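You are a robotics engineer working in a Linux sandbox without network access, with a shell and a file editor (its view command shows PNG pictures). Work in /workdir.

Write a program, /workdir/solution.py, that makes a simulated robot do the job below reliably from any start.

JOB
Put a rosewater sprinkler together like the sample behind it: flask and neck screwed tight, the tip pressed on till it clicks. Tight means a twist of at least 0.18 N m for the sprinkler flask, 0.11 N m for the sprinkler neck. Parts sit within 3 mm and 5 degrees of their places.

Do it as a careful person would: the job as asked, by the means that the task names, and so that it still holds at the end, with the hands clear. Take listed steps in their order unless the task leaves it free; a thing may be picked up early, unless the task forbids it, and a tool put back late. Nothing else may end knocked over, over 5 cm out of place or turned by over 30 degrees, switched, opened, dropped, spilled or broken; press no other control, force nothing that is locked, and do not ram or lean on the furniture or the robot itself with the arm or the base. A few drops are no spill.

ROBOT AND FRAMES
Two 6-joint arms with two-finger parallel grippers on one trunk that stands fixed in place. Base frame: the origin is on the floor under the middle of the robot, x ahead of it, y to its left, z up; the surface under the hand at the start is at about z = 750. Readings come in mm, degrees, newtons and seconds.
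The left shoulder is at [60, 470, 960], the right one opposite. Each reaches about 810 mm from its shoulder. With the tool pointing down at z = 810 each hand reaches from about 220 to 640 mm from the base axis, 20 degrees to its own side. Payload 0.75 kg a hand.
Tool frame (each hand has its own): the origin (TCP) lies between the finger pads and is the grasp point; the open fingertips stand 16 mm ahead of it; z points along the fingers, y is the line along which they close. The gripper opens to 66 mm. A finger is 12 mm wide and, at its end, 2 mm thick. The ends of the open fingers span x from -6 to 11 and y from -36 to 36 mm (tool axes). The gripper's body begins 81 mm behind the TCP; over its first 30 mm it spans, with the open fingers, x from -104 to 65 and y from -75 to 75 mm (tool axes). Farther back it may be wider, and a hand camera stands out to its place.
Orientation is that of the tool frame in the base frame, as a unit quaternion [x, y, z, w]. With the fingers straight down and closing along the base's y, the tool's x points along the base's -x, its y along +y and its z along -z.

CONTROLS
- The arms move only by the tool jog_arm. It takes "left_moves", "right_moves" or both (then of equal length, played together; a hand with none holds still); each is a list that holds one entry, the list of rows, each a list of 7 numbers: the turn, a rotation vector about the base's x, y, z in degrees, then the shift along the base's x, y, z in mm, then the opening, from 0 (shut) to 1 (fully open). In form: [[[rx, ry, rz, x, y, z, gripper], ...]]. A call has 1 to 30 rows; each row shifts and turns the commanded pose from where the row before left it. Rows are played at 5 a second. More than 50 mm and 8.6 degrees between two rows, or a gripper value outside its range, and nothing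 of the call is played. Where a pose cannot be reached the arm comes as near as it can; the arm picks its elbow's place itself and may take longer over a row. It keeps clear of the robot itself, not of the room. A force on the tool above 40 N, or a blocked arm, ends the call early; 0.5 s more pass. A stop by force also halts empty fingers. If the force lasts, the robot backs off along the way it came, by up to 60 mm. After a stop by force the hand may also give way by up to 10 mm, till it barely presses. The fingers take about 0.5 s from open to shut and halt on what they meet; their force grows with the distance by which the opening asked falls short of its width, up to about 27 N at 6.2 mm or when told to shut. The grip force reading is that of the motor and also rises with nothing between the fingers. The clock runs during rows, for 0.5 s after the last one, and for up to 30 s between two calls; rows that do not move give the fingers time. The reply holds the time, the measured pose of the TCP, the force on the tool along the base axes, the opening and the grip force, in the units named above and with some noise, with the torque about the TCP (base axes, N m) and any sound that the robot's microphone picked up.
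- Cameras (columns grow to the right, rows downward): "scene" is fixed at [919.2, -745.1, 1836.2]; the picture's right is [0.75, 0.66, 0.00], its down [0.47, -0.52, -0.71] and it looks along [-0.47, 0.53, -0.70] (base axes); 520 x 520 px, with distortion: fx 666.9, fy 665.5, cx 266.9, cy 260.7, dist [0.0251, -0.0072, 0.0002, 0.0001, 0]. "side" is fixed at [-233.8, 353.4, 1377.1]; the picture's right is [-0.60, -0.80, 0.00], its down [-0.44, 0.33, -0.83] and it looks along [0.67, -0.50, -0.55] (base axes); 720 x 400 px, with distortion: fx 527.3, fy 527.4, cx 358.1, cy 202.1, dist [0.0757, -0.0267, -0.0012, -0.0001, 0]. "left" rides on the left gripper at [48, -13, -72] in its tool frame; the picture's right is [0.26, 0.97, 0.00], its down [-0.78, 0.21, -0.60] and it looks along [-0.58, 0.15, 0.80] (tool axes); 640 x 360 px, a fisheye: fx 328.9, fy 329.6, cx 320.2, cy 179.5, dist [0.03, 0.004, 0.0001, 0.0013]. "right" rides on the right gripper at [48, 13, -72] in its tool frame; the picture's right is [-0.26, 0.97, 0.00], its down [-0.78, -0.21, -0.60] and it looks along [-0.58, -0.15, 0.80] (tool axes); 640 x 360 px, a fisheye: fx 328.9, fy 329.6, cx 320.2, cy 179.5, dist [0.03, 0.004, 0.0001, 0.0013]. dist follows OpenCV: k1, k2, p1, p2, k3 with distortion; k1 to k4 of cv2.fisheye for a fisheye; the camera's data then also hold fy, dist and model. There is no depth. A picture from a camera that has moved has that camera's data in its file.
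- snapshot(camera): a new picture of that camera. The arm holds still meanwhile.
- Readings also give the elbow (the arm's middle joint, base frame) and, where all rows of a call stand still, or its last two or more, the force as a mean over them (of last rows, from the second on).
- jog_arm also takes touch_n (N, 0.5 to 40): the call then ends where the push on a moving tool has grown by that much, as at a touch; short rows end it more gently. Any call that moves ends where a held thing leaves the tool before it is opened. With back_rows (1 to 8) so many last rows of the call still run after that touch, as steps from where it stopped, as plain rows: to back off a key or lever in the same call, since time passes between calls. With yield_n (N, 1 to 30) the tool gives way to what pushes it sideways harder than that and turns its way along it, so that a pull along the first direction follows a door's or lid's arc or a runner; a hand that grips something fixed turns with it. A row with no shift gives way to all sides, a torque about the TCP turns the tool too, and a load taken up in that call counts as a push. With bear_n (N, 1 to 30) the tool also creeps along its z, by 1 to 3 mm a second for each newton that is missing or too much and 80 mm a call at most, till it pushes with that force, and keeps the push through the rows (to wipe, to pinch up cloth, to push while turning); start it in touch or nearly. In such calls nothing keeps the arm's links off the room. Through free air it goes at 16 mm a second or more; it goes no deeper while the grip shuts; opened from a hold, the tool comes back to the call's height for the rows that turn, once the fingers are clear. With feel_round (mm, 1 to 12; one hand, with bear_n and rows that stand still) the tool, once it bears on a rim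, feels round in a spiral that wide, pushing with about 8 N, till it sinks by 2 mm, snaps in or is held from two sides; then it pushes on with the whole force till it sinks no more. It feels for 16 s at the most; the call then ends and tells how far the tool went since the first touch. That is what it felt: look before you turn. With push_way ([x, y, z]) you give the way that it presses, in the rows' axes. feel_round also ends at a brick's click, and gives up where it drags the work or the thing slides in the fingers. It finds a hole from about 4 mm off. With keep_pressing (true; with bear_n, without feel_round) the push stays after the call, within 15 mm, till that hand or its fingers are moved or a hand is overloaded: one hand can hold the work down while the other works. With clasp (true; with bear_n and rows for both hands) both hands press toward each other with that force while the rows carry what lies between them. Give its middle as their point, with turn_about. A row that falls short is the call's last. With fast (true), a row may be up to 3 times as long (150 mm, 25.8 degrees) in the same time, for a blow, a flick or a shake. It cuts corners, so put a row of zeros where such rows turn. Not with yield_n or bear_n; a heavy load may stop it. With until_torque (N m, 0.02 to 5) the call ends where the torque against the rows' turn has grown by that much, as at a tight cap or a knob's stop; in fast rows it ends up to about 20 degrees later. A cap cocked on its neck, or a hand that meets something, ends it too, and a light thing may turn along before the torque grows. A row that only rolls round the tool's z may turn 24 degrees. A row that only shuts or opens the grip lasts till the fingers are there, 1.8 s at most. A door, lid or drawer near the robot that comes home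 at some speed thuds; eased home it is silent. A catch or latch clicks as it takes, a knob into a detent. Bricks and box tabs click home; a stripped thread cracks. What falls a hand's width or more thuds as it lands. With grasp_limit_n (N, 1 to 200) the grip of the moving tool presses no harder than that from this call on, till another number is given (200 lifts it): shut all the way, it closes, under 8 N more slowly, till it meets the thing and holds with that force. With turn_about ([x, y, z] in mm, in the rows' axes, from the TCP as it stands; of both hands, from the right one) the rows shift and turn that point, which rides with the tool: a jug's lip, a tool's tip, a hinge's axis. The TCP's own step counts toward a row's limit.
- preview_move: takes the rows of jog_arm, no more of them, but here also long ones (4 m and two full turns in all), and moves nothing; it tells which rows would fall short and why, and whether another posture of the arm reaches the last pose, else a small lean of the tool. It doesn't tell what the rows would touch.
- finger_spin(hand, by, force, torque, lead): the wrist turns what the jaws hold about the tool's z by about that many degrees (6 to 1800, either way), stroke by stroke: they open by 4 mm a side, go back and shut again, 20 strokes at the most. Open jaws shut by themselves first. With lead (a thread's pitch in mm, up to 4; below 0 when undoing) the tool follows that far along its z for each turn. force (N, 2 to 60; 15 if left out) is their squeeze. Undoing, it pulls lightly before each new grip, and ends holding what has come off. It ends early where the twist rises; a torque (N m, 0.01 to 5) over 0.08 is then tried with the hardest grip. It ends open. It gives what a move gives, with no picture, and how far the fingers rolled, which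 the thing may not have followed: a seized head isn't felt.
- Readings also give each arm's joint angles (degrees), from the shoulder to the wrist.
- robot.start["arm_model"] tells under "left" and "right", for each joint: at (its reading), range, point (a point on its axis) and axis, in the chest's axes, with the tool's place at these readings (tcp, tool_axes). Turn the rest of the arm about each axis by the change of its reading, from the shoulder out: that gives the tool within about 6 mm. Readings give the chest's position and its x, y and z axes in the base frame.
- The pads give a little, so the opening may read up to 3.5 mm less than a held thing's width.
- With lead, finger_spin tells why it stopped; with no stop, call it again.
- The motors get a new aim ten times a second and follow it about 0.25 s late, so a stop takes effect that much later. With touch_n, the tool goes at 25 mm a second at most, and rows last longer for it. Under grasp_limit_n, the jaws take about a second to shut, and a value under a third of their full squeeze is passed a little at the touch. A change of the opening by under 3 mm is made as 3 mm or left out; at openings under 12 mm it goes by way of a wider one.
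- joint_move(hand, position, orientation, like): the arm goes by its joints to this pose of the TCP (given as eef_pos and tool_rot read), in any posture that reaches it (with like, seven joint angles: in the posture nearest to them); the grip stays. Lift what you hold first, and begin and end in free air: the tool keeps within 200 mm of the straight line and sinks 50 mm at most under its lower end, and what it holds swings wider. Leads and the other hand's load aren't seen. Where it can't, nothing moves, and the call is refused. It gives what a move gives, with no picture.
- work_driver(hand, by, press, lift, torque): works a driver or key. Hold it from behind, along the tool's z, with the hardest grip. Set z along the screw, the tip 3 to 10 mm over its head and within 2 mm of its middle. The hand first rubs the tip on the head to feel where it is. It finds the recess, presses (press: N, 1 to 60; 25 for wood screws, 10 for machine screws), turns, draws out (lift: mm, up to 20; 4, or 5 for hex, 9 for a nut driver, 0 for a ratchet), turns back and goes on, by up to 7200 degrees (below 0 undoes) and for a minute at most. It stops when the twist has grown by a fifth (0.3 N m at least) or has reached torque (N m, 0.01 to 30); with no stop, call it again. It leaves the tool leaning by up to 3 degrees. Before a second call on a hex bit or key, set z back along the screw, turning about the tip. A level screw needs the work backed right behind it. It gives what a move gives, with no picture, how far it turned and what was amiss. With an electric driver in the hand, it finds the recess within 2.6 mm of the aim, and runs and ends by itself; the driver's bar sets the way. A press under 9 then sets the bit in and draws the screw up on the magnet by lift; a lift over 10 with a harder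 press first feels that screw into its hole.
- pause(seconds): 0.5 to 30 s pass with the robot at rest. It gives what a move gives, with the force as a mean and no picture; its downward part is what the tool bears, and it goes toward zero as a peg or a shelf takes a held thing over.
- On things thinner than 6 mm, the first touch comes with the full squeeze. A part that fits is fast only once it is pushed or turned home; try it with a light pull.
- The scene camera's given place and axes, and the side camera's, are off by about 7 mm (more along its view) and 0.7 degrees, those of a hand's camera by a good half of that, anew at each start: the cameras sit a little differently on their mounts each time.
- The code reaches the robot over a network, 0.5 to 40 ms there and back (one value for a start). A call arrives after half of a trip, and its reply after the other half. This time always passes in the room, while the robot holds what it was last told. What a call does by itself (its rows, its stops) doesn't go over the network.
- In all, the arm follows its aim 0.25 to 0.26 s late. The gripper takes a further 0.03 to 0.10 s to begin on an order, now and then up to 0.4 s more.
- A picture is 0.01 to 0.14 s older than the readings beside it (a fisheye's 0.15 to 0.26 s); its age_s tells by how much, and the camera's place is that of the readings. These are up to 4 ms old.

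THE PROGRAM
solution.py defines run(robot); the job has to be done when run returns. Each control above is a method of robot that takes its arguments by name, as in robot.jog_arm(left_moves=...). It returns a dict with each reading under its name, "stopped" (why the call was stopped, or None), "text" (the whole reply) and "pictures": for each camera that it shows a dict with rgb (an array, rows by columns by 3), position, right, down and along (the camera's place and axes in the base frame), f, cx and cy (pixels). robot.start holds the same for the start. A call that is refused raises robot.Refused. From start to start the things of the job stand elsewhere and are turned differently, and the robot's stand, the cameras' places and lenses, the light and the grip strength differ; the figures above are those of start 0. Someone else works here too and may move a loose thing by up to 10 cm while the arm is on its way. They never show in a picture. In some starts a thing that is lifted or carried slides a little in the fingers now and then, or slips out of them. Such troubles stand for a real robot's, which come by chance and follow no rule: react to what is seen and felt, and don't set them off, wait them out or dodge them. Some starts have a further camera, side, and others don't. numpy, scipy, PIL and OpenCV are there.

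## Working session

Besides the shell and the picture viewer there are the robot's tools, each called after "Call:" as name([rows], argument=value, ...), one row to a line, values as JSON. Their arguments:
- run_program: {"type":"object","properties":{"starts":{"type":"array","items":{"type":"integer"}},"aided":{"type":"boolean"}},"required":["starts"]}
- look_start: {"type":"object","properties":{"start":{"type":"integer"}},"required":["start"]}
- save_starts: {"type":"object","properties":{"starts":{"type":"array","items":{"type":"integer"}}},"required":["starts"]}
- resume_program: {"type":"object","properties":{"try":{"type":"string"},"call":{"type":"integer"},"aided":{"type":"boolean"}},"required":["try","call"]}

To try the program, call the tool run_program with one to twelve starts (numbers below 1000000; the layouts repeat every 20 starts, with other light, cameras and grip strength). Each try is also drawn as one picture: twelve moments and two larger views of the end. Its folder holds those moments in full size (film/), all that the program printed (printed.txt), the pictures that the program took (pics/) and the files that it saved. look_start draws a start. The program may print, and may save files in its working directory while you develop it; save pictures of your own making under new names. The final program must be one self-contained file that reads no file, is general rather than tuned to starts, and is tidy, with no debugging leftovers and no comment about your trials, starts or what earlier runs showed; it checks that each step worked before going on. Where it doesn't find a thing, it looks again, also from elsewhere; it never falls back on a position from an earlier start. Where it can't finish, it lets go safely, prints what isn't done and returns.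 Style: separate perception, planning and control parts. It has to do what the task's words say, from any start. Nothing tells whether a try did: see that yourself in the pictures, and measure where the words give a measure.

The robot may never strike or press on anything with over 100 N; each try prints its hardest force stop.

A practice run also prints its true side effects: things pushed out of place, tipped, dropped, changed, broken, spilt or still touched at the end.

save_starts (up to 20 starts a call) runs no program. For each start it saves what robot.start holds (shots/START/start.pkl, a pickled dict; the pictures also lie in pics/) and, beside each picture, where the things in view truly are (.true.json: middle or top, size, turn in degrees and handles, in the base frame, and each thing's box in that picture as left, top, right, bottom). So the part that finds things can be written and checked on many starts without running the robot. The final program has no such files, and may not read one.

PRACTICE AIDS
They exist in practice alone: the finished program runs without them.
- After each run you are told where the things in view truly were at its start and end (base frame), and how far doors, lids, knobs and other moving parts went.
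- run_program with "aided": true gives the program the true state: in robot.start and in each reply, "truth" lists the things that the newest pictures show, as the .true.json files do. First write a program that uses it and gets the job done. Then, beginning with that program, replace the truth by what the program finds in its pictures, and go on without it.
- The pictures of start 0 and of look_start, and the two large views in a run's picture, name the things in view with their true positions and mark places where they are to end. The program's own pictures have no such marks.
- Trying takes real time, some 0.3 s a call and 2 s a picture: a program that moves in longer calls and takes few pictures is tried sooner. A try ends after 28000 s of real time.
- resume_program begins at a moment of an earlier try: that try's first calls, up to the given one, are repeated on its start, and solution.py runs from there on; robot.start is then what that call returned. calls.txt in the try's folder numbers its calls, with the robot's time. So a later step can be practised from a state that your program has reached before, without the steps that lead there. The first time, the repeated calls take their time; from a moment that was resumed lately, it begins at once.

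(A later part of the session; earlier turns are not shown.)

```bash
cd /workdir && sed -n '/== take flask/,/== survey/p' runs/070_start8/dev.txt | cut -c1-185 | head -130
```

```text
== take flask [413.16 -66.68 809.94] #102
  look 34 #107 l flas:0.38 samp:0.32 fing:0.60 
  look 35 #109 l smal:0.55 coll:0.24 flas:0.31 samp:0.27 fing:0.64 
  look 36 #111 l smal:0.54 coll:0.23 flas:0.30 samp:0.29 fing:0.63 
  look 37 #114 l smal:0.52 coll:0.20 flas:0.20 samp:0.30 fing:0.57  hold [15.6   0.63 34.3 ] [-27.06  -0.23]
  look 38 #117 l smal:0.59 coll:0.24 flas:0.25 samp:0.26 fing:0.65  hold [16.18  0.01 34.7 ] [-26.51   0.01]
== put_on left flask #117
  look 39 #123 l flas:0.19 long:0.48 bead:0.59 fing:0.69  hold [16.21  0.09 34.82] [-26.65   0.  ]
  look 40 #124 r flas:0.48 samp:0.16 foot:0.36 long:0.41 neck:0.40 bead:0.42 tip:0.33 fing:0.65 
     flask #124 rel [ 0.21  0.18 96.  ] tilt 0.3 z 884.3 roll -4.2 lag -0.2 F [-4.2, 6.3, -1.4] Tz 0.0 gap 56.5 T y34 t0 z846 fy71
  look 41 #126 l flas:0.19 foot:0.42 bead:0.61 fing:0.68  hold [16.15  0.08 34.77] [-26.51   0.  ]
  look 42 #127 r flas:0.46 foot:0.35 long:0.39 neck:0.41 bead:0.43 tip:0.28 fing:0.64 
     flask #127 rel [ 1.77 -1.78 83.5 ] tilt 0.4 z 871.8 roll -4.2 lag -0.1 F [1.0, -1.0, 1.2] Tz 0.02 gap 56.5 T y34 t0 z833 fy71
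  look 43 #129 l flas:0.18 foot:0.40 bead:0.61 fing:0.68  hold [16.15  0.07 34.75] [-26.49   0.01]
  look 44 #130 r flas:0.51 foot:0.37 long:0.42 neck:0.43 bead:0.43 tip:0.34 fing:0.64 
     flask #130 rel [ 1.16 -1.34 74.73] tilt 0.7 z 863.0 roll -4.2 lag -0.0 F [0.8, -1.0, 0.1] Tz 0.01 gap 56.5 T y34 t0 z824 fy71
     flask #135 rel [ 1.52 -1.5  66.21] tilt 0.5 z 854.5 roll -4.2 lag 0.1 F [0.9, -2.0, 3.3] Tz 0.01 gap 56.5 T y34 t0 z817 fy71
     flask #136 rel [ 2.05 -2.11 65.99] tilt 0.7 z 854.3 roll -4.2 lag 0.1 F [4.5, -5.3, 5.0] Tz -0.03 gap 56.6 T y34 t1 z816 fy71
     flask #137 rel [ 1.97 -2.13 66.  ] tilt 0.7 z 854.3 roll -4.2 lag 0.1 F [2.1, -3.6, 6.7] Tz 0.01 gap 56.6 T y34 t1 z816 fy71
  look 45 #138 l flas:0.17 foot:0.39 bead:0.63 fing:0.69  hold [16.61  0.33 35.3 ] [-27.43  -0.18]
  look 46 #139 r flas:0.47 foot:0.35 long:0.42 neck:0.40 bead:0.41 tip:0.28 fing:0.64 
     flask #139 rel [ 1.98 -2.73 66.06] tilt 0.3 z 855.0 roll -4.2 lag 0.1 F [2.1, -3.6, 6.7] Tz 0.01 gap 56.6 T y34 t1 z816 fy71
  look 47 #141 l flas:0.18 foot:0.46 bead:0.64 fing:0.70  hold [17.17  0.41 35.22] [-28.42  -0.07]
  look 48 #142 r flas:0.22 foot:0.38 long:0.43 neck:0.40 bead:0.43 tip:0.28 fing:0.66 
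     flask #142 rel [ 1.67 -2.03 77.94] tilt 1.5 z 867.1 roll -4.3 lag 0.1 F [0.6, -0.9, -7.1] Tz 0.02 gap 56.5 T y34 t1 z830 fy71
  look 49 #144 l flas:0.17 foot:0.42 bead:0.63 fing:0.70  hold [17.34  0.37 35.09] [-28.69  -0.02]
  look 50 #145 r flas:0.33 foot:0.36 long:0.43 neck:0.41 bead:0.45 tip:0.25 fing:0.64 
     flask #145 rel [ 0.05 -1.   76.6 ] tilt 0.5 z 865.7 roll -4.3 lag 0.2 F [8.9, -14.3, -5.3] Tz -0.03 gap 56.5 T y34 t1 z827 fy71
  look 51 #147 l flas:0.18 foot:0.41 bead:0.64 fing:0.71  hold [17.44  0.35 35.  ] [-28.82   0.  ]
  look 52 #148 r flas:0.29 foot:0.34 long:0.41 neck:0.41 bead:0.43 tip:0.26 fing:0.61 
     flask #148 rel [-0.33 -0.47 72.8 ] tilt 0.3 z 861.9 roll -4.2 lag 0.1 F [7.2, -10.2, -5.4] Tz 0.03 gap 56.5 T y34 t1 z824 fy71
     flask #152 rel [ 0.14 -0.75 66.3 ] tilt 0.3 z 855.3 roll -4.3 lag -0.0 F [-0.5, -1.7, 1.4] Tz -0.04 gap 56.5 T y34 t1 z817 fy71
     flask #153 rel [ 0.02 -0.38 65.22] tilt 0.2 z 854.3 roll -4.3 lag 0.2 F [-0.2, 1.8, 2.7] Tz 0.01 gap 56.5 T y34 t1 z816 fy71
     flask #154 rel [ 0.15 -0.44 65.21] tilt 0.2 z 854.3 roll -4.2 lag 0.1 F [-2.4, 2.9, 4.2] Tz -0.03 gap 56.5 T y34 t1 z816 fy71
  look 53 #155 l flas:0.20 foot:0.36 bead:0.61 fing:0.69  hold [17.89  0.34 34.84] [-29.51   0.05]
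  look 54 #156 r flas:0.43 foot:0.37 long:0.42 neck:0.41 bead:0.47 tip:0.32 fing:0.61 
     flask #156 rel [-0.27 -1.21 66.03] tilt 0.5 z 855.1 roll -4.2 lag 0.1 F [-2.4, 2.9, 4.2] Tz -0.03 gap 56.5 T y34 t1 z816 fy71
  look 55 #158 l flas:0.20 foot:0.39 bead:0.61 fing:0.70  hold [18.2   0.17 34.57] [-30.19   0.29]
  look 56 #159 r flas:0.18 foot:0.35 long:0.41 neck:0.40 bead:0.46 tip:0.32 fing:0.64 
     flask #159 rel [-0.72 -0.87 80.17] tilt 1.7 z 869.2 roll -4.3 lag -0.0 F [0.9, -2.5, -7.8] Tz -0.03 gap 56.5 T y34 t1 z832 fy71
  look 57 #161 l flas:0.21 bead:0.60 fing:0.71  hold [18.27  0.16 34.5 ] [-30.28   0.3 ]
  look 58 #162 r flas:0.27 foot:0.36 long:0.42 neck:0.41 bead:0.43 tip:0.33 fing:0.62 
     flask #162 rel [-0.44 -1.12 79.61] tilt 0.3 z 868.6 roll -4.1 lag 0.2 F [9.1, -12.9, -4.4] Tz -0.02 gap 56.5 T y34 t2 z830 fy71
  look 59 #164 l flas:0.21 long:0.47 bead:0.57 fing:0.69  hold [18.3   0.16 34.47] [-30.29   0.3 ]
  look 60 #165 r flas:0.44 foot:0.34 long:0.39 neck:0.38 bead:0.43 tip:0.29 fing:0.61 
     flask #165 rel [ 0.49 -1.56 79.43] tilt 0.4 z 868.4 roll -4.0 lag 0.2 F [0.7, -2.3, 0.1] Tz 0.02 gap 56.5 T y34 t3 z828 fy71
     flask #168 rel [ 0.74 -0.54 65.54] tilt 0.3 z 854.5 roll -3.9 lag 0.4 F [-0.6, -0.2, 3.2] Tz 0.01 gap 56.5 T y34 t3 z816 fy71
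     flask #169 rel [ 0.91 -0.65 65.53] tilt 0.3 z 854.5 roll -3.8 lag 0.3 F [-0.6, 1.8, 3.9] Tz 0.03 gap 56.5 T y34 t3 z816 fy71
     flask #170 rel [ 1.05 -0.86 65.43] tilt 0.4 z 854.4 roll -3.7 lag 0.1 F [1.6, -0.9, 5.1] Tz 0.02 gap 56.5 T y34 t3 z816 fy71
  look 61 #171 l flas:0.19 bead:0.60 fing:0.71  hold [18.66  0.2  34.25] [-30.79   0.27]
  look 62 #172 r flas:0.40 foot:0.35 long:0.39 neck:0.37 bead:0.45 tip:0.26 fing:0.59 
     flask #172 rel [ 0.97 -1.4  66.34] tilt 0.1 z 855.3 roll -3.7 lag 0.1 F [1.6, -0.9, 5.1] Tz 0.02 gap 56.5 T y34 t3 z816 fy71
  look 63 #174 l flas:0.20 bead:0.59 fing:0.71  hold [18.92  0.23 34.11] [-31.17   0.29]
  look 64 #175 r flas:0.16 foot:0.36 long:0.41 neck:0.39 bead:0.45 tip:0.29 fing:0.63 
     flask #175 rel [ 0.2  -0.23 77.4 ] tilt 0.9 z 866.4 roll -3.7 lag 0.1 F [2.0, -2.0, -6.7] Tz 0.01 gap 56.5 T y34 t2 z830 fy71
  look 65 #177 l flas:0.21 bead:0.57 fing:0.71  hold [18.96  0.2  34.08] [-31.26   0.31]
  look 66 #178 r flas:0.34 foot:0.34 long:0.40 neck:0.38 bead:0.42 tip:0.28 fing:0.61 
     flask #178 rel [-0.12  0.17 77.57] tilt 0.3 z 866.5 roll -3.7 lag 0.1 F [8.6, -12.3, -4.4] Tz -0.02 gap 56.5 T y34 t3 z827 fy71
  look 67 #180 l flas:0.22 bead:0.56 fing:0.71  hold [18.97  0.2  34.07] [-31.28   0.31]
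  look 68 #181 r flas:0.43 foot:0.32 long:0.41 neck:0.39 bead:0.42 tip:0.27 fing:0.61 
     flask #181 rel [ 0.21 -0.65 75.88] tilt 0.3 z 864.8 roll -3.7 lag 0.1 F [1.9, -2.4, 0.8] Tz 0.01 gap 56.5 T y34 t3 z824 fy71
     flask #183 rel [ 0.62 -1.36 65.74] tilt 0.5 z 854.7 roll -3.5 lag -0.0 F [1.1, -1.1, 3.2] Tz 0.04 gap 56.5 T y34 t4 z816 fy71
     flask #184 rel [ 0.29 -0.91 65.73] tilt 0.3 z 854.7 roll -3.8 lag 0.2 F [-3.4, 5.2, 2.5] Tz -0.03 gap 56.5 T y34 t3 z816 fy71
     flask #185 rel [ 0.34 -0.75 65.63] tilt 0.2 z 854.6 roll -3.8 lag 0.4 F [-2.8, 4.2, 3.4] Tz 0.01 gap 56.5 T y34 t3 z816 fy71
  look 69 #186 l flas:0.21 bead:0.59 fing:0.71  hold [19.01  0.13 34.06] [-31.41   0.39]
  look 70 #187 r flas:0.41 foot:0.35 long:0.39 neck:0.40 bead:0.40 tip:0.29 fing:0.59 
     flask #187 rel [ 0.22 -1.75 66.35] tilt 0.3 z 855.3 roll -3.8 lag 0.4 F [-2.8, 4.2, 3.4] Tz 0.01 gap 56.5 T y34 t3 z816 fy71
  look 71 #189 l flas:0.24 long:0.45 bead:0.58 fing:0.70  hold [19.04  0.03 34.06] [-31.55   0.49]
  look 72 #190 r flas:0.20 foot:0.35 long:0.40 neck:0.39 bead:0.40 tip:0.30 fing:0.62 
     flask #190 rel [-0.38 -1.09 77.54] tilt 0.6 z 866.5 roll -3.7 lag -0.0 F [0.0, -1.7, -8.4] Tz 0.0 gap 56.5 T y34 t3 z828 fy71
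  look 73 #192 l flas:0.25 long:0.46 bead:0.57 fing:0.70  hold [19.07  0.02 34.02] [-31.59   0.5 ]
  look 74 #193 r flas:0.26 foot:0.34 long:0.40 neck:0.40 bead:0.40 tip:0.29 fing:0.61 
     flask #193 rel [-0.31 -0.87 78.36] tilt 0.3 z 867.3 roll -3.7 lag 0.4 F [7.3, -11.2, -5.4] Tz 0.02 gap 56.5 T y34 t3 z828 fy71
  look 75 #195 l flas:0.25 long:0.53 bead:0.56 fing:0.71  hold [19.06  0.03 34.02] [-31.57   0.49]
  look 76 #196 r flas:0.40 foot:0.33 long:0.40 neck:0.39 bead:0.39 tip:0.31 fing:0.60 
     flask #196 rel [ 0.72 -0.84 76.65] tilt 0.3 z 865.6 roll -3.6 lag 0.4 F [0.5, 0.4, -0.6] Tz 0.02 gap 56.5 T y34 t4 z825 fy71
     flask #201 rel [ 0.62 -1.11 64.97] tilt 0.2 z 853.9 roll -3.5 lag 0.4 F [1.4, -0.9, 0.5] Tz -0.02 gap 55.8 T y38 t4 z815 fy71
     flask #202 rel [ 0.76 -1.01 64.57] tilt 0.2 z 853.5 roll -3.5 lag 0.4 F [-1.9, 2.9, 2.6] Tz 0.07 gap 55.8 T y38 t4 z815 fy71
     flask #203 rel [-0.22  0.23 59.8 ] tilt 0.2 z 848.7 roll -3.1 lag -0.0 F [0.6, -2.3, 1.0] Tz 0.01 gap 55.8 T y38 t3 z810 fy71
  look 77 #204 l flas:0.24 foot:0.27 bead:0.52 fing:0.73  hold [19.64  0.88 32.41] [-30.66  -0.82]
  look 78 #205 r flas:0.41 foot:0.37 long:0.40 neck:0.39 bead:0.41 tip:0.30 fing:0.58 
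     flask #205 rel [-0.15  0.59 61.4 ] tilt 1.8 z 849.3 roll -3.1 lag -0.0 F [0.6, -2.3, 1.0] Tz 0.01 gap 55.8 T y38 t3 z809 fy71
  look 79 #207 l flas:0.23 bead:0.56 fing:0.72  hold [19.94  0.97 32.26] [-31.04  -0.82]
  look 80 #208 r flas:0.21 foot:0.35 long:0.39 neck:0.37 bead:0.42 tip:0.28 fing:0.61 
     flask #208 rel [-0.24  1.3  78.25] tilt 1.4 z 866.2 roll -3.1 lag 0.0 F [0.3, -0.5, -7.7] Tz -0.01 gap 55.8 T y38 t3 z828 fy71
  look 81 #210 l flas:0.26 long:0.50 bead:0.59 fing:0.71  hold [19.97  0.95 32.23] [-31.09  -0.81]
  look 82 #211 r flas:0.41 foot:0.34 long:0.40 neck:0.37 bead:0.42 tip:0.27 fing:0.62 
     flask #211 rel [ 0.27 -0.06 81.8 ] tilt 0.2 z 869.8 roll -4.5 lag -0.4 F [-5.7, 8.7, -0.2] Tz 0.03 gap 55.8 T y38 t3 z831 fy71
  look 83 #213 l flas:0.23 bead:0.57 fing:0.71  hold [19.99  0.95 32.21] [-31.12  -0.81]
  look 84 #214 r flas:0.45 foot:0.34 long:0.38 neck:0.39 bead:0.41 tip:0.28 fing:0.60 
     flask #214 rel [ 0.26 -1.25 75.86] tilt 0.2 z 863.8 roll -4.7 lag -0.4 F [0.1, 0.8, 0.7] Tz -0.05 gap 55.8 T y38 t3 z824 fy71
     flask #216 rel [ 0.94 -2.05 66.03] tilt 0.4 z 854.0 roll -5.6 lag 0.4 F [1.3, -0.7, 3.8] Tz -0.05 gap 55.8 T y37 t3 z816 fy71
     flask #217 rel [ 1.27 -2.6  66.  ] tilt 0.6 z 854.0 roll -5.3 lag 0.3 F [5.7, -8.5, 1.4] Tz -0.03 gap 55.8 T y37 t3 z816 fy71
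     flask #218 rel [ 1.5  -2.47 65.99] tilt 0.6 z 853.9 roll -5.6 lag 0.6 F [1.2, -2.5, 6.4] Tz -0.04 gap 55.8 T y37 t3 z816 fy71
  look 85 #219 l flas:0.22 bead:0.60 fing:0.72  hold [20.03  1.   32.  ] [-31.14  -0.89]
  look 86 #220 r flas:0.43 foot:0.37 long:0.41 neck:0.40 bead:0.42 tip:0.31 fing:0.62 
     flask #220 rel [ 1.31 -3.56 66.92] tilt 0.8 z 854.7 roll -5.6 lag 0.6 F [1.2, -2.5, 6.4] Tz -0.04 gap 55.8 T y38 t3 z816 fy71
  look 87 #222 l flas:0.25 long:0.47 bead:0.58 fing:0.72  hold [20.2   0.91 31.86] [-31.41  -0.8 ]
  look 88 #223 r flas:0.30 foot:0.34 long:0.41 neck:0.40 bead:0.43 tip:0.31 fing:0.64 
     flask #223 rel [ 0.93 -3.86 78.82] tilt 0.1 z 866.6 roll -6.0 lag 0.5 F [2.6, -2.9, -7.7] Tz 0.02 gap 55.8 T y37 t2 z829 fy71
  look 89 #225 l flas:0.22 bead:0.56 fing:0.71  hold [20.2   0.89 31.85] [-31.43  -0.77]
  look 90 #226 r flas:0.37 foot:0.33 long:0.37 neck:0.39 bead:0.40 tip:0.27 fing:0.60 
     flask #226 rel [ 0.55 -1.   76.99] tilt 0.1 z 864.8 roll -5.1 lag 0.1 F [8.4, -13.7, -4.3] Tz 0.0 gap 55.8 T y38 t2 z827 fy71
  look 91 #228 l flas:0.23 long:0.46 bead:0.56 fing:0.71  hold [20.2   0.88 31.85] [-31.43  -0.77]
  look 92 #229 r flas:0.44 foot:0.34 long:0.41 neck:0.40 bead:0.44 tip:0.31 fing:0.62 
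     flask #229 rel [ 1.19 -1.85 76.64] tilt 0.5 z 864.4 roll -5.1 lag 0.1 F [6.1, -8.8, -3.5] Tz 0.0 gap 55.8 T y38 t3 z826 fy71
     flask #232 rel [ 0.72 -0.56 66.28] tilt 0.3 z 854.0 roll -5.2 lag 0.3 F [-1.0, 3.3, 3.4] Tz 0.0 gap 55.8 T y37 t3 z816 fy71
     flask #233 rel [ 0.72 -0.65 66.18] tilt 0.3 z 853.9 roll -5.2 lag 0.3 F [-1.9, 3.2, 2.9] Tz 0.01 gap 55.8 T y37 t2 z816 fy71
     flask #234 rel [ 0.69 -0.52 66.19] tilt 0.2 z 854.0 roll -5.2 lag 0.3 F [-2.7, 6.3, 4.3] Tz 0.03 gap 55.8 T y38 t2 z816 fy71
  look 93 #235 l flas:0.20 bead:0.59 fing:0.71  hold [20.17  0.93 31.81] [-31.31  -0.8 ]
  look 94 #236 r flas:0.42 foot:0.34 long:0.38 neck:0.41 bead:0.43 tip:0.31 fing:0.59 
     flask #236 rel [ 0.68 -1.44 66.76] tilt 0.5 z 854.5 roll -5.2 lag 0.3 F [-2.7, 6.3, 4.3] Tz 0.03 gap 55.8 T y38 t2 z816 fy71
  look 95 #238 l flas:0.24 bead:0.57 fing:0.72  hold [20.12  0.81 31.85] [-31.46  -0.71]
  look 96 #239 r flas:0.22 foot:0.33 long:0.40 neck:0.42 bead:0.42 tip:0.28 fing:0.62 
     flask #239 rel [-0.06 -0.93 77.86] tilt 0.4 z 865.6 roll -5.2 lag 0.2 F [1.1, -1.4, -7.1] Tz -0.02 gap 55.8 T y37 t2 z829 fy71
  look 97 #241 l flas:0.25 long:0.49 bead:0.56 fing:0.71  hold [20.12  0.8  31.84] [-31.42  -0.71]
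  look 98 #242 r flas:0.45 foot:0.34 long:0.41 neck:0.39 bead:0.43 tip:0.31 fing:0.63 
     flask #242 rel [ 0.12 -1.04 79.87] tilt 0.1 z 867.6 roll -5.2 lag 0.5 F [8.0, -11.8, -4.4] Tz 0.04 gap 55.8 T y37 t2 z829 fy71
  look 99 #244 l flas:0.23 long:0.45 bead:0.56 fing:0.71  hold [20.12  0.81 31.84] [-31.41  -0.71]
  look 100 #245 r flas:0.46 foot:0.34 long:0.40 neck:0.38 bead:0.44 tip:0.29 fing:0.62 
     flask #245 rel [ 0.73 -1.73 76.99] tilt 0.4 z 864.7 roll -5.2 lag 0.6 F [1.4, -1.6, 1.1] Tz -0.01 gap 55.8 T y38 t2 z825 fy71
     flask #247 rel [ 0.93 -1.   66.2 ] tilt 0.4 z 853.9 roll -5.2 lag 0.8 F [-4.8, 7.3, 2.7] Tz -0.03 gap 55.8 T y38 t3 z816 fy71
     flask #248 rel [ 0.25 -0.17 66.05] tilt 0.0 z 853.8 roll -5.2 lag 0.8 F [-3.8, 6.5, 2.0] Tz 0.0 gap 55.8 T y38 t2 z816 fy71
     flask #249 rel [ 0.5  -0.25 65.97] tilt 0.1 z 853.7 roll -5.2 lag 0.7 F [-2.8, 6.4, 5.6] Tz -0.03 gap 55.8 T y38 t2 z816 fy71
  look 101 #250 l flas:0.21 bead:0.60 fing:0.72  hold [20.16  0.93 31.69] [-31.38  -0.83]
  look 102 #251 r flas:0.42 foot:0.35 long:0.40 neck:0.43 bead:0.44 tip:0.33 fing:0.60 
     flask #251 rel [ 0.57 -1.19 66.74] tilt 0.3 z 854.3 roll -5.2 lag 0.7 F [-2.8, 6.4, 5.6] Tz -0.03 gap 55.8 T y38 t2 z816 fy71
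  look 103 #253 l flas:0.24 bead:0.58 fing:0.72  hold [20.1  0.8 31.7] [-31.48  -0.72]
  look 104 #254 r flas:0.33 foot:0.35 long:0.40 neck:0.40 bead:0.43 tip:0.31 fing:0.62 
     flask #254 rel [-0.35  0.14 76.9 ] tilt 0.8 z 864.5 roll -5.1 lag 0.5 F [2.0, -0.4, -7.5] Tz 0.0 gap 55.8 T y37 t1 z828 fy71
```

```bash
cd /workdir && for s in 5 14; do grep -B14 -A2 "foot is not where" runs/070_start$s/dev.txt | cut -c1-170; echo; done
```

```text
== survey #2
  look 1 #4 l fing:0.71 smal:0.46 coll:0.30 flas:0.35 samp:0.30  [smal+] [long-] [samp+] [foot-]
  look 2 #6 l smal:0.47 coll:0.28 flas:0.37 samp:0.29 fing:0.68 foot:0.38  [long-] [foot+]
  look 3 #10 r samp:0.28 foot:0.34 fing:0.65 long:0.38 neck:0.34 bead:0.56 tip:0.30  [long+] [foot-]
  look 4 #12 r smal:0.41 samp:0.28 foot:0.26 long:0.36 neck:0.37 bead:0.51 tip:0.28 fing:0.62 
  look 5 #17 r smal:0.42 coll:0.13 flas:0.26 samp:0.24 foot:0.32 long:0.47 neck:0.36 bead:0.57 tip:0.29 fing:0.63 
  look 6 #19 r smal:0.33 foot:0.36 long:0.42 neck:0.42 bead:0.64 tip:0.38 fing:0.63 
  look 7 #22 l smal:0.47 coll:0.29 flas:0.39 samp:0.26 foot:0.40 long:0.39 neck:0.40 bead:0.53 tip:0.42 fing:0.61 
  look 8 #25 l smal:0.53 coll:0.43 flas:0.24 foot:0.33 long:0.47 neck:0.45 bead:0.52 tip:0.38 fing:0.63 
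== move_foot [array([421.47, -10.08, 750.  ]), array([343.19, -42.42, 750.  ])] #26
   MOVED #31 foot [413.0, -7.0, 783.0] [511.0, 11.0, 783.0] -2.0 0 hand [ 1. -9. 60.]
  look 9 #32 r smal:0.47 coll:0.19 samp:0.23 foot:0.00 long:0.54 tip:0.41 fing:0.61  [foot-]
Setback: the foot is not where it was.
== withdraw #32
== survey #40

== survey #2
  look 1 #4 l fing:0.65 smal:0.46 flas:0.34 samp:0.26  [smal+] [long-] [samp+] [foot-]
  look 2 #6 l smal:0.45 coll:0.29 flas:0.35 samp:0.27 fing:0.62 foot:0.31  [long-] [foot+]
  look 3 #10 r smal:0.43 samp:0.22 foot:0.30 fing:0.59 long:0.36 neck:0.41 bead:0.54 tip:0.33  [long+]
  look 4 #12 r smal:0.29 coll:0.21 samp:0.24 foot:0.27 long:0.34 neck:0.37 bead:0.53 tip:0.25 fing:0.58 
  look 5 #17 r smal:0.42 flas:0.27 samp:0.22 foot:0.28 long:0.49 neck:0.29 bead:0.55 tip:0.25 fing:0.58 
  look 6 #19 r smal:0.47 coll:0.26 long:0.50 neck:0.39 bead:0.66 tip:0.36 fing:0.61 
  look 7 #22 r samp:0.27 foot:0.30 long:0.39 neck:0.38 bead:0.57 tip:0.20 fing:0.57 
  look 8 #26 l smal:0.48 coll:0.38 flas:0.35 samp:0.24 long:0.39 bead:0.57 tip:0.37 fing:0.59 
  look 9 #29 l smal:0.51 coll:0.40 flas:0.33 foot:0.26 long:0.43 neck:0.40 bead:0.54 tip:0.38 fing:0.57 
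== move_foot [array([515.78, -62.73, 749.99]), array([370.25, -58.6 , 750.  ])] #30
   MOVED #35 foot [513.0, -65.0, 783.0] [429.0, -66.0, 783.0] -3.0 0 hand [-3.  5. 61.]
  look 10 #36 r samp:0.30 foot:0.00 long:0.50 fing:0.56  [foot-]
Setback: the foot is not where it was.
== withdraw #36
== survey #44
```

```bash
cd /workdir && ls && wc -l src/*.py && cat mkdev.sh && cat mkfinal.py
```

```text
an1.py
an2.py
armfit.py
bundle.py
cam.py
col.py
cues.npy
dev.txt
dev2.py
dev3.py
devlib.py
devtruth.py
e1.py
e10.py
e11.py
e12.py
e13.py
e14.py
e15.py
e16.py
e17.py
e18.py
e19.py
e2.py
e20.py
e21.py
e22.py
e23.py
e24.py
e25.py
e26.py
e27.py
e28.py
e29.py
e3.py
e4.py
e5.py
e6.py
e7.py
e8.py
e9.py
ed.py
final_v1.py
final_v2.py
final_v3.py
final_v4.py
fingerfit.py
fit004.pkl
fitset.py
fm_left.npy
fm_right.npy
hold.py
jc.py
jl.py
kin.py
lg.py
mk.sh
mkdev.sh
mkfinal.py
mkres.sh
moves.pkl
off.py
off2.py
ov.py
p1.py
p10.py
p11.py
p12.py
p2.py
p3.py
p4.py
p5.py
p6.py
p7.py
p8.py
p9.py
pics
prof.pkl
pv.py
rect.py
replay.py
restore.py
route.pkl
runs
shapes.py
shots
sm.py
solution.py
src
src_v1
src_v2
src_v3
src_v4
src_v5
src_v6
src_v7
src_v8
st
start0
state.py
t1.py
t10.py
t11.py
t12.py
t13.py
t14.py
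t15.py
t16.py
t17.py
t18.py
t19.py
t2.py
t20.py
t21.py
t22.py
t23.py
t24.py
t25.py
t26.py
t27.py
t28.py
t29.py
t3.py
t30.py
t31.py
t32.py
t33.py
t34.py
t35.py
t36.py
t37.py
t38.py
t39.py
t4.py
t40.py
t41.py
t42.py
t43.py
t44.py
t45.py
t46.py
t47.py
t48.py
t49.py
t5.py
t50.py
t51.py
t52.py
t53.py
t6.py
t7.py
t8.py
t9.py
tips.pkl
tools.py
v
   423 src/a_geometry.py
   386 src/b_belief.py
   387 src/c_eyes.py
   442 src/d_planning.py
   649 src/e_control.py
    11 src/f_main.py
  2298 total
./mk.sh src/a_geometry.py src/b_belief.py src/c_eyes.py src/d_planning.py src/e_control.py devtruth.py dev3.py ${1:-e11.py}
import re
s=''.join(open('/workdir/src/'+f).read() for f in 'a_geometry.py b_belief.py c_eyes.py d_planning.py e_control.py'.split())
s=s[:s.index('\n    def blame(self')]
s=''.join(l for l in s.splitlines(True) if 'self.trace(' not in l and 'self.blame(' not in l)
s+=open('/workdir/src/f_main.py').read()
compile(s,'solution.py','exec'); assert 'trace(' not in s.replace('np.trace(','')
open('/workdir/solution.py','w').write(s)
```

```bash
cd /workdir && cat src/f_main.py
```

```text
def run(robot):
    assembler = Assembler(robot)
    assembler.assemble()
    if not assembler.finish():
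        print("Not done: the hands are not clear of the work.")
    if assembler.to_do:
        print(f"Not done: the sprinkler lacks its {', '.join(assembler.to_do)}.")
    else:
        print("The sprinkler is put together.")
```

```bash
cd /workdir && cat src/e_control.py | sed -n 1,330p
```

```text
# ======================================================================== control: one arm

class Arm:
    """Drives one arm to true poses, making up for the sag and the dead bands of its soft joints."""
    DEAD_BAND = np.array([0.13, 0.8, 0.38, 0.12, 0.19, 0.1])
    FINEST = np.array([0.04, 0.06, 0.06, 0.08, 0.08, 0.1])
    STIFFNESS = np.array([1.5, 3.5, 3.5, 0.5, 1.2, 0.3])
    WRIST_FRICTION = 0.04
    LARGEST_MISS = 3.0

    def __init__(self, hand, robot, eyes, planner):
        self.hand, self.robot, self.eyes, self.planner = hand, robot, eyes, planner
        self.belief, self.chain = eyes.belief, eyes.belief.chains[hand]
        side = 1 if hand == "left" else -1
        self.home = pose([250, 300 * side, 1080], tool_axes(-40 * side))
        self.command, self.command_known = read_pose(eyes.reading, hand), False
        self.sag = np.array([0.0, -1.0, -0.3, 0.0, 0.0, 0.0])
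        self.opening, self.grip = min(1.0, self.read("finger_gap") / OPENING), None

    def read(self, name):
        return self.eyes.reading[self.hand + "_" + name]

    @property
    def joints(self):
        return self.belief.joints[self.hand]

    @property
    def tool(self):
        return self.belief.pose(self.hand)

    def jump(self, command):
        """Goes to a pose by the joints, after which the commanded pose is known exactly."""
        like = self.chain.to_reading(self.joints)
        try:
            reply = self.robot.joint_move(hand=self.hand, position=command[:3, 3].tolist(), like=like,
                                          orientation=Rotation.from_matrix(command[:3, :3]).as_quat().tolist())
        except self.robot.Refused:
            return
        self.eyes.note(reply)
        self.command, self.command_known = command, not reply["stopped"]

    def recover_command(self):
        """A stop leaves the commanded pose unknown; this, in free air, makes it known again."""
        if not self.command_known:
            self.jump(self.command)

    def _play(self, commands, rest=0, **options):
        """Plays commanded poses as rows, then so many rows that stand still. Returns why it was stopped, if it was."""
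        commands = [*commands, *[[self.command, *commands][-1]] * rest]
        for first in range(0, len(commands), 30):
            batch = [self.command, *commands[first:first + 30]]
            rows = [[*difference(b, a).tolist(), self.opening] for a, b in zip(batch, batch[1:])]
            reply = self.robot.jog_arm(**{self.hand + "_moves": [rows]}, **options)
            self.eyes.note(reply)
            self.command = batch[-1]
            if reply["stopped"]:
                self.command, self.command_known = self.chain.forward(self.joints + self.sag), False
                return reply["stopped"]
        return None

    def _follow(self, path, push=0.0, free=True, rest=0):
        if path is None:
            raise Setback(f"the {self.hand} hand finds no way")
        path = np.array(path)
        steps = np.diff([self.joints, *path], axis=0)
        bend = self.chain.forward_rates(path[-1])[1][5] / DEG / 1000 * -push / self.STIFFNESS
        ways = np.where(np.abs(bend) > 0.05, np.sign(bend), np.clip(steps * len(path) / self.FINEST, -1, 1))
        aims = [self.command, *(self.chain.forward(aim) for aim in path + self.sag + bend + ways * self.DEAD_BAND)]
        stopped = self._play([command for a, b in zip(aims, aims[1:]) for command in between(a, b, 45, 8)], rest)
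        miss = (path[-1] - self.joints) * free
        if stopped or (self.command_known and np.abs(miss[:3]).max() > self.LARGEST_MISS):
            self.grip = None
            raise Setback(f"the {self.hand} arm was stopped: {stopped or 'something holds it back'}")
        gain = 0.8 if np.abs(steps[:, :5].sum(0)).max() > 4 else 0.35
        self.sag = np.clip(self.sag + gain * np.abs(ways[-1]) * miss, -4, 4)

    def go(self, goal, step=12.0, **manner):
        """Goes straight to a pose; push (N) adds a downward force, and free tells that nothing is being touched."""
        self._follow(self.planner.line(self.hand, self.joints, goal, step), **manner)

    def travel(self, goal, load=None):
        """Goes to a pose over whatever is in the way and comes to rest there."""
        self._follow(self.planner.route(self.hand, goal, self.read("finger_gap"), load), rest=2)
        self.recover_command()

    def carry_low(self, goal, load):
        """Brings a load toward a pose slowly and at its present height, so that it would not fall or roll far if it slipped."""
        path = self.planner.level_way(self.hand, goal, self.read("finger_gap"), load)
        if len(path) > 3:
            self._follow(path, rest=1)

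    def settle(self, goal, leeway, tolerance=0.6, tries=4):
        """Corrects until the tool is at a pose, or up to so much above or below it."""
        for _ in range(tries):
            miss = difference(goal, self.tool)
            if np.linalg.norm(miss[3:5]) < tolerance and abs(miss[5]) < leeway and np.abs(miss[:2]).max() < tolerance:
                return
            self.go(shifted(goal, -miss[5] * UP) if 0 < miss[5] < leeway else goal, step=2.0)

    def press(self, force, start=None):
        """Bears down with about this force where the tool stands, or straight under a start; zero takes the force off."""
        goal = self.tool if start is None else shifted(start, (self.tool - start)[2, 3] * UP)
        self.go(goal, push=force, free=False, rest=1)

    def roll(self, angle, step=20.0, rest=0, **options):
        """Turns the tool about its own z. Returns why it was stopped, if it was."""
        count = int(abs(angle) / step) + 1
        return self._play([self.command @ pose(rotation=turn(UP * angle * k / count)) for k in range(1, count + 1)],
                          rest, **options)

    def twist(self, readings):
        """The mean twist that the tool exerts about its z, less the wrist's own friction."""
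        torques = [self.read("torque")]
        while len(torques) < readings:
            self._play([], rest=1)
            torques.append(self.read("torque"))
        return -np.mean(torques, axis=0) @ self.tool[:3, 2] - self.WRIST_FRICTION

    def set_gap(self, gap):
        self.opening = float(min(1.0, gap / OPENING))
        self._play([], rest=4)

    def shut(self, grip):
        self.grip = grip
        self.set_gap(0)

    def holds_something(self):
        return self.opening == 0 and self.read("finger_gap") > 5

    def holds_properly(self):
        """Whether the fingers hold a part as they took it, with no mishap since."""
        return self.holds_something() and self.grip is not None and -4.5 < self.read("finger_gap") - self.grip.width < 1.5


# ======================================================================== control: the job

class Assembler:
    """Carries out the steps of the job and checks each of them."""
    ON_TABLE = (0.02, 0.02, 0.01, 2.0, 2.0, 0.1)
    ON_STUD = (0.7, 0.7, 0.01, 0.4, 0.4, 1.5)
    IN_HAND = (1.5, 1.5, 0.01, 0.8, 0.8, 0.7)
    NUDGED = (0, 0, 0, 1.5, 1.5, 0)
    RELIEF = {"neck": 6.0, "flask": 5.2, "bead": 0.0, "foot": 4.0}
    TOUCH, TOUCHING_LAG = 1.5, 5.0
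    STROKE_START, STROKE_END = 160.0, -150.0
    FREE_TURN = 1050.0
    MOST_SETBACKS, MOST_REPEATS = 16, 5

    def __init__(self, robot):
        self.eyes = Eyes(robot)
        self.belief = self.eyes.belief
        self.planner = Planner(self.belief)
        self.arms = {hand: Arm(hand, robot, self.eyes, self.planner) for hand in HANDS}
        self.to_do = list(PARTS)[1:]
        self.turned = dict.fromkeys(PARTS, 0.0)

    def load(self, hand):
        part = self.belief.held(hand)
        return Load(SHAPES[part], self.belief.relative(part, hand)) if part else None

    def park(self, hand):
        arm = self.arms[hand]
        if np.linalg.norm((arm.tool - arm.home)[:3, 3]) > 40:
            arm.travel(arm.home, self.load(hand))

    def use(self, hand):
        """The arm of a hand, with the other one out of its way."""
        self.park(OTHER[hand])
        return self.arms[hand]

    def height(self, part):
        return self.belief.relative(part, PARTS[part].base)[2, 3]

    def destination(self, part):
        return outward(self.belief.pose(PARTS[part].base), PARTS[part].loose * UP)

    def lean(self, part):
        return angle_between(self.belief.pose(part)[:3, 2], UP)

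    def top(self, point, radius):
        """The height of the highest thing that stands so near to a point."""
        points = np.vstack([[*point[:2], TABLE_Z], *self.planner.room().points.values()])
        return points[np.linalg.norm((points - point)[:, :2], axis=1) < radius, 2].max()

    # ---------------------------------------------------------------- looking

    def see(self, cameras, *needed):
        """Looks through these cameras and makes sure that the needed things are still where they were."""
        eyes = self.eyes
        eyes.moved.clear()
        pictures = [eyes.look(camera) for camera in cameras]
        for name in needed:
            if any(name in self.belief.stack(mover) for mover in eyes.moved):
                raise Setback(f"the {name} has been moved")
            if eyes.gone(name, pictures) and not self.belief.carrier(name):
                raise Setback(f"the {name} is not where it was")

    def survey(self, suspects):
        """Finds the things from above, then learns the errors of both arms and cameras from nearer views.

        Parts that are lost, lie about or are suspect are then sought one by one.
        """
        eyes, belief, pictures = self.eyes, self.belief, []
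        for views in (slice(2), slice(2, None)):
            for hand in HANDS:
                arm = self.use(hand)
                for view in self.planner.overviews(hand)[views]:
                    if views.stop or eyes.missing - {"sample"}:
                        pictures += self.look_from(arm, [view])
            eyes.missing |= {name for name in (*BOARDS, "foot")
                             if not any(eyes.shows(picture, part) for picture, part in product(pictures, belief.stack(name)))}
        if eyes.missing - {"sample"}:
            raise Setback("not found: " + ", ".join(eyes.missing))
        self.planner.mark_area()
        for hand, board in zip(HANDS[::-1], BOARDS[::-1]):
            middle = (2 * belief.position(board) + belief.position("foot")) / 3
            pictures += self.look_from(self.use(hand), self.planner.close_views(hand, middle))
        for part in self.to_do:
            if not belief.carrier(part) and eyes.unconfirmed(part, pictures):
                belief.bodies.pop(part, None)
        if not eyes.moved:
            eyes.refit(pictures)
        if self.planner.table_edge == np.inf:
            self.planner.table_edge = eyes.table_edge(self.planner.area[:, 0].min())
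        for part in self.to_do:
            if part in (*belief.strays(), *suspects) and part in belief.bodies and not belief.carrier(part):
                self.examine(part, belief.pose(part))
            if part not in belief.bodies and not any(self.examine(part, rough) for rough in eyes.glimpse(part, pictures)):
                raise Setback(f"the {part} is not found")
        eyes.first_survey = eyes.first_survey or (belief.copy(), pictures)

    def look_from(self, arm, views):
        pictures = []
        for view in views:
            arm.travel(view, self.load(arm.hand))
            pictures.append(self.eyes.look(arm.hand))
        return pictures

    def examine(self, part, rough):
        """Looks from near by at the place where a part seems to be. Returns whether it is there."""
        self.belief.put(part, None, rough, self.eyes.ASTRAY)
        arm = self.use(self.planner.nearer_hand(rough[:3, 3]))
        pictures = self.look_from(arm, self.planner.near_views(arm.hand, part))
        del self.belief.bodies[part]
        return bool(pictures) and self.eyes.pin_down(part, rough, pictures)

    # ---------------------------------------------------------------- taking

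    def check_hold(self, arm, part):
        if not arm.holds_properly():
            raise Setback(f"the {arm.hand} hand has no proper grip on the {part}")

    def hover(self, arm, part, grip, axes):
        """Goes with open fingers to just over a part, stopping to look before it sinks among its neighbours."""
        def over(height):
            return self.planner.above(arm.hand, backed_off(self.planner.grasp(grip, part, axes), 30), height)
        arm.set_gap(approach_gap(grip))
        grasp = self.planner.grasp(grip, part, axes)[:3, 3]
        lowest = max(self.top(grasp, 35) + 35, grasp[2] + 45)
        highest = max(lowest, self.top(grasp, 130) + 35)
        arm.travel(over(highest))
        self.see([arm.hand], part)
        for height in np.linspace(highest, lowest, round((highest - lowest) / 30) + 1)[1:]:
            arm.go(over(height), rest=2)
            self.see([arm.hand], part)

    def close_in(self, arm, part, grip, axes):
        """Comes down around a part, looking on the way, and shuts the fingers on it."""
        for rise in (22, 7):
            arm.go(backed_off(self.planner.grasp(grip, part, axes), rise), rest=2)
            self.see([arm.hand], part)
        arm.settle(self.planner.grasp(grip, part, axes), 1.2)
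        arm.shut(grip)
        self.check_hold(arm, part)

    def grasp(self, part, bottom):
        """Shuts a free hand on a part, in a way that lets it bring the part to a point if one is given. Returns the arm."""
        choice = self.planner.grip(part, bottom)
        if choice is None:
            raise Setback(f"no grip for the {part} is in reach")
        _, hand, axes = choice
        arm = self.use(hand)
        self.hover(arm, part, PARTS[part].carry, axes)
        self.close_in(arm, part, PARTS[part].carry, axes)
        return arm

    def take(self, part, bottom=None):
        """Lifts a part off its peg or the ground. Returns the arm."""
        belief = self.belief
        arm = self.grasp(part, bottom)
        sigma = self.IN_HAND if belief.bodies[part].parent else np.multiply(self.IN_HAND, 2.5)
        belief.hand_over(part, arm.hand, sigma)
        self.turned[part] = 0.0
        self.see([arm.hand])
        start = arm.tool
        arm.go(shifted(start, 20 * UP), step=3, free=False)
        arm.go(shifted(start, 34 * UP), step=5, rest=2)
        self.check_hold(arm, part)
        belief.loosen(part, sigma)
        self.see([arm.hand], part)
        return arm

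    # ---------------------------------------------------------------- putting

    def putting_axes(self, arm, part, hold, bottom):
        putting = self.planner.putting(arm.hand, part, hold, bottom, self.planner.room())
        if putting is None:
            raise Setback(f"the {part} cannot be put down as it is held")
        return putting[1]

    def rise(self, arm):
        """Goes straight up until the fingers and their load are over what stands beneath them."""
        start, load = arm.tool, self.load(arm.hand)
        lowest = min(Gripper.lowest(*piece) for piece in Gripper.front(start, arm.read("finger_gap"), load))
        climb = self.top(start[:3, 3], 45) + 10 - lowest
        if climb > 0:
            arm.go(shifted(start, min(climb, 12 if load is None else 30) * UP), step=6, free=False)
            arm.go(self.planner.above(arm.hand, arm.tool, start[2, 3] + max(climb, 15)), rest=2)

    def let_go(self, arm):
        arm.press(0)
        arm.set_gap(arm.read("finger_gap") + 26)
        self.rise(arm)

    def set_down(self, arm, part):
        """Sets a held part on a free spot of the table, as upright as may be; with none in reach, it stays in the hand.

        Where it is not sure how the part hangs, the hand sinks until it stands still well above its aim.
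```

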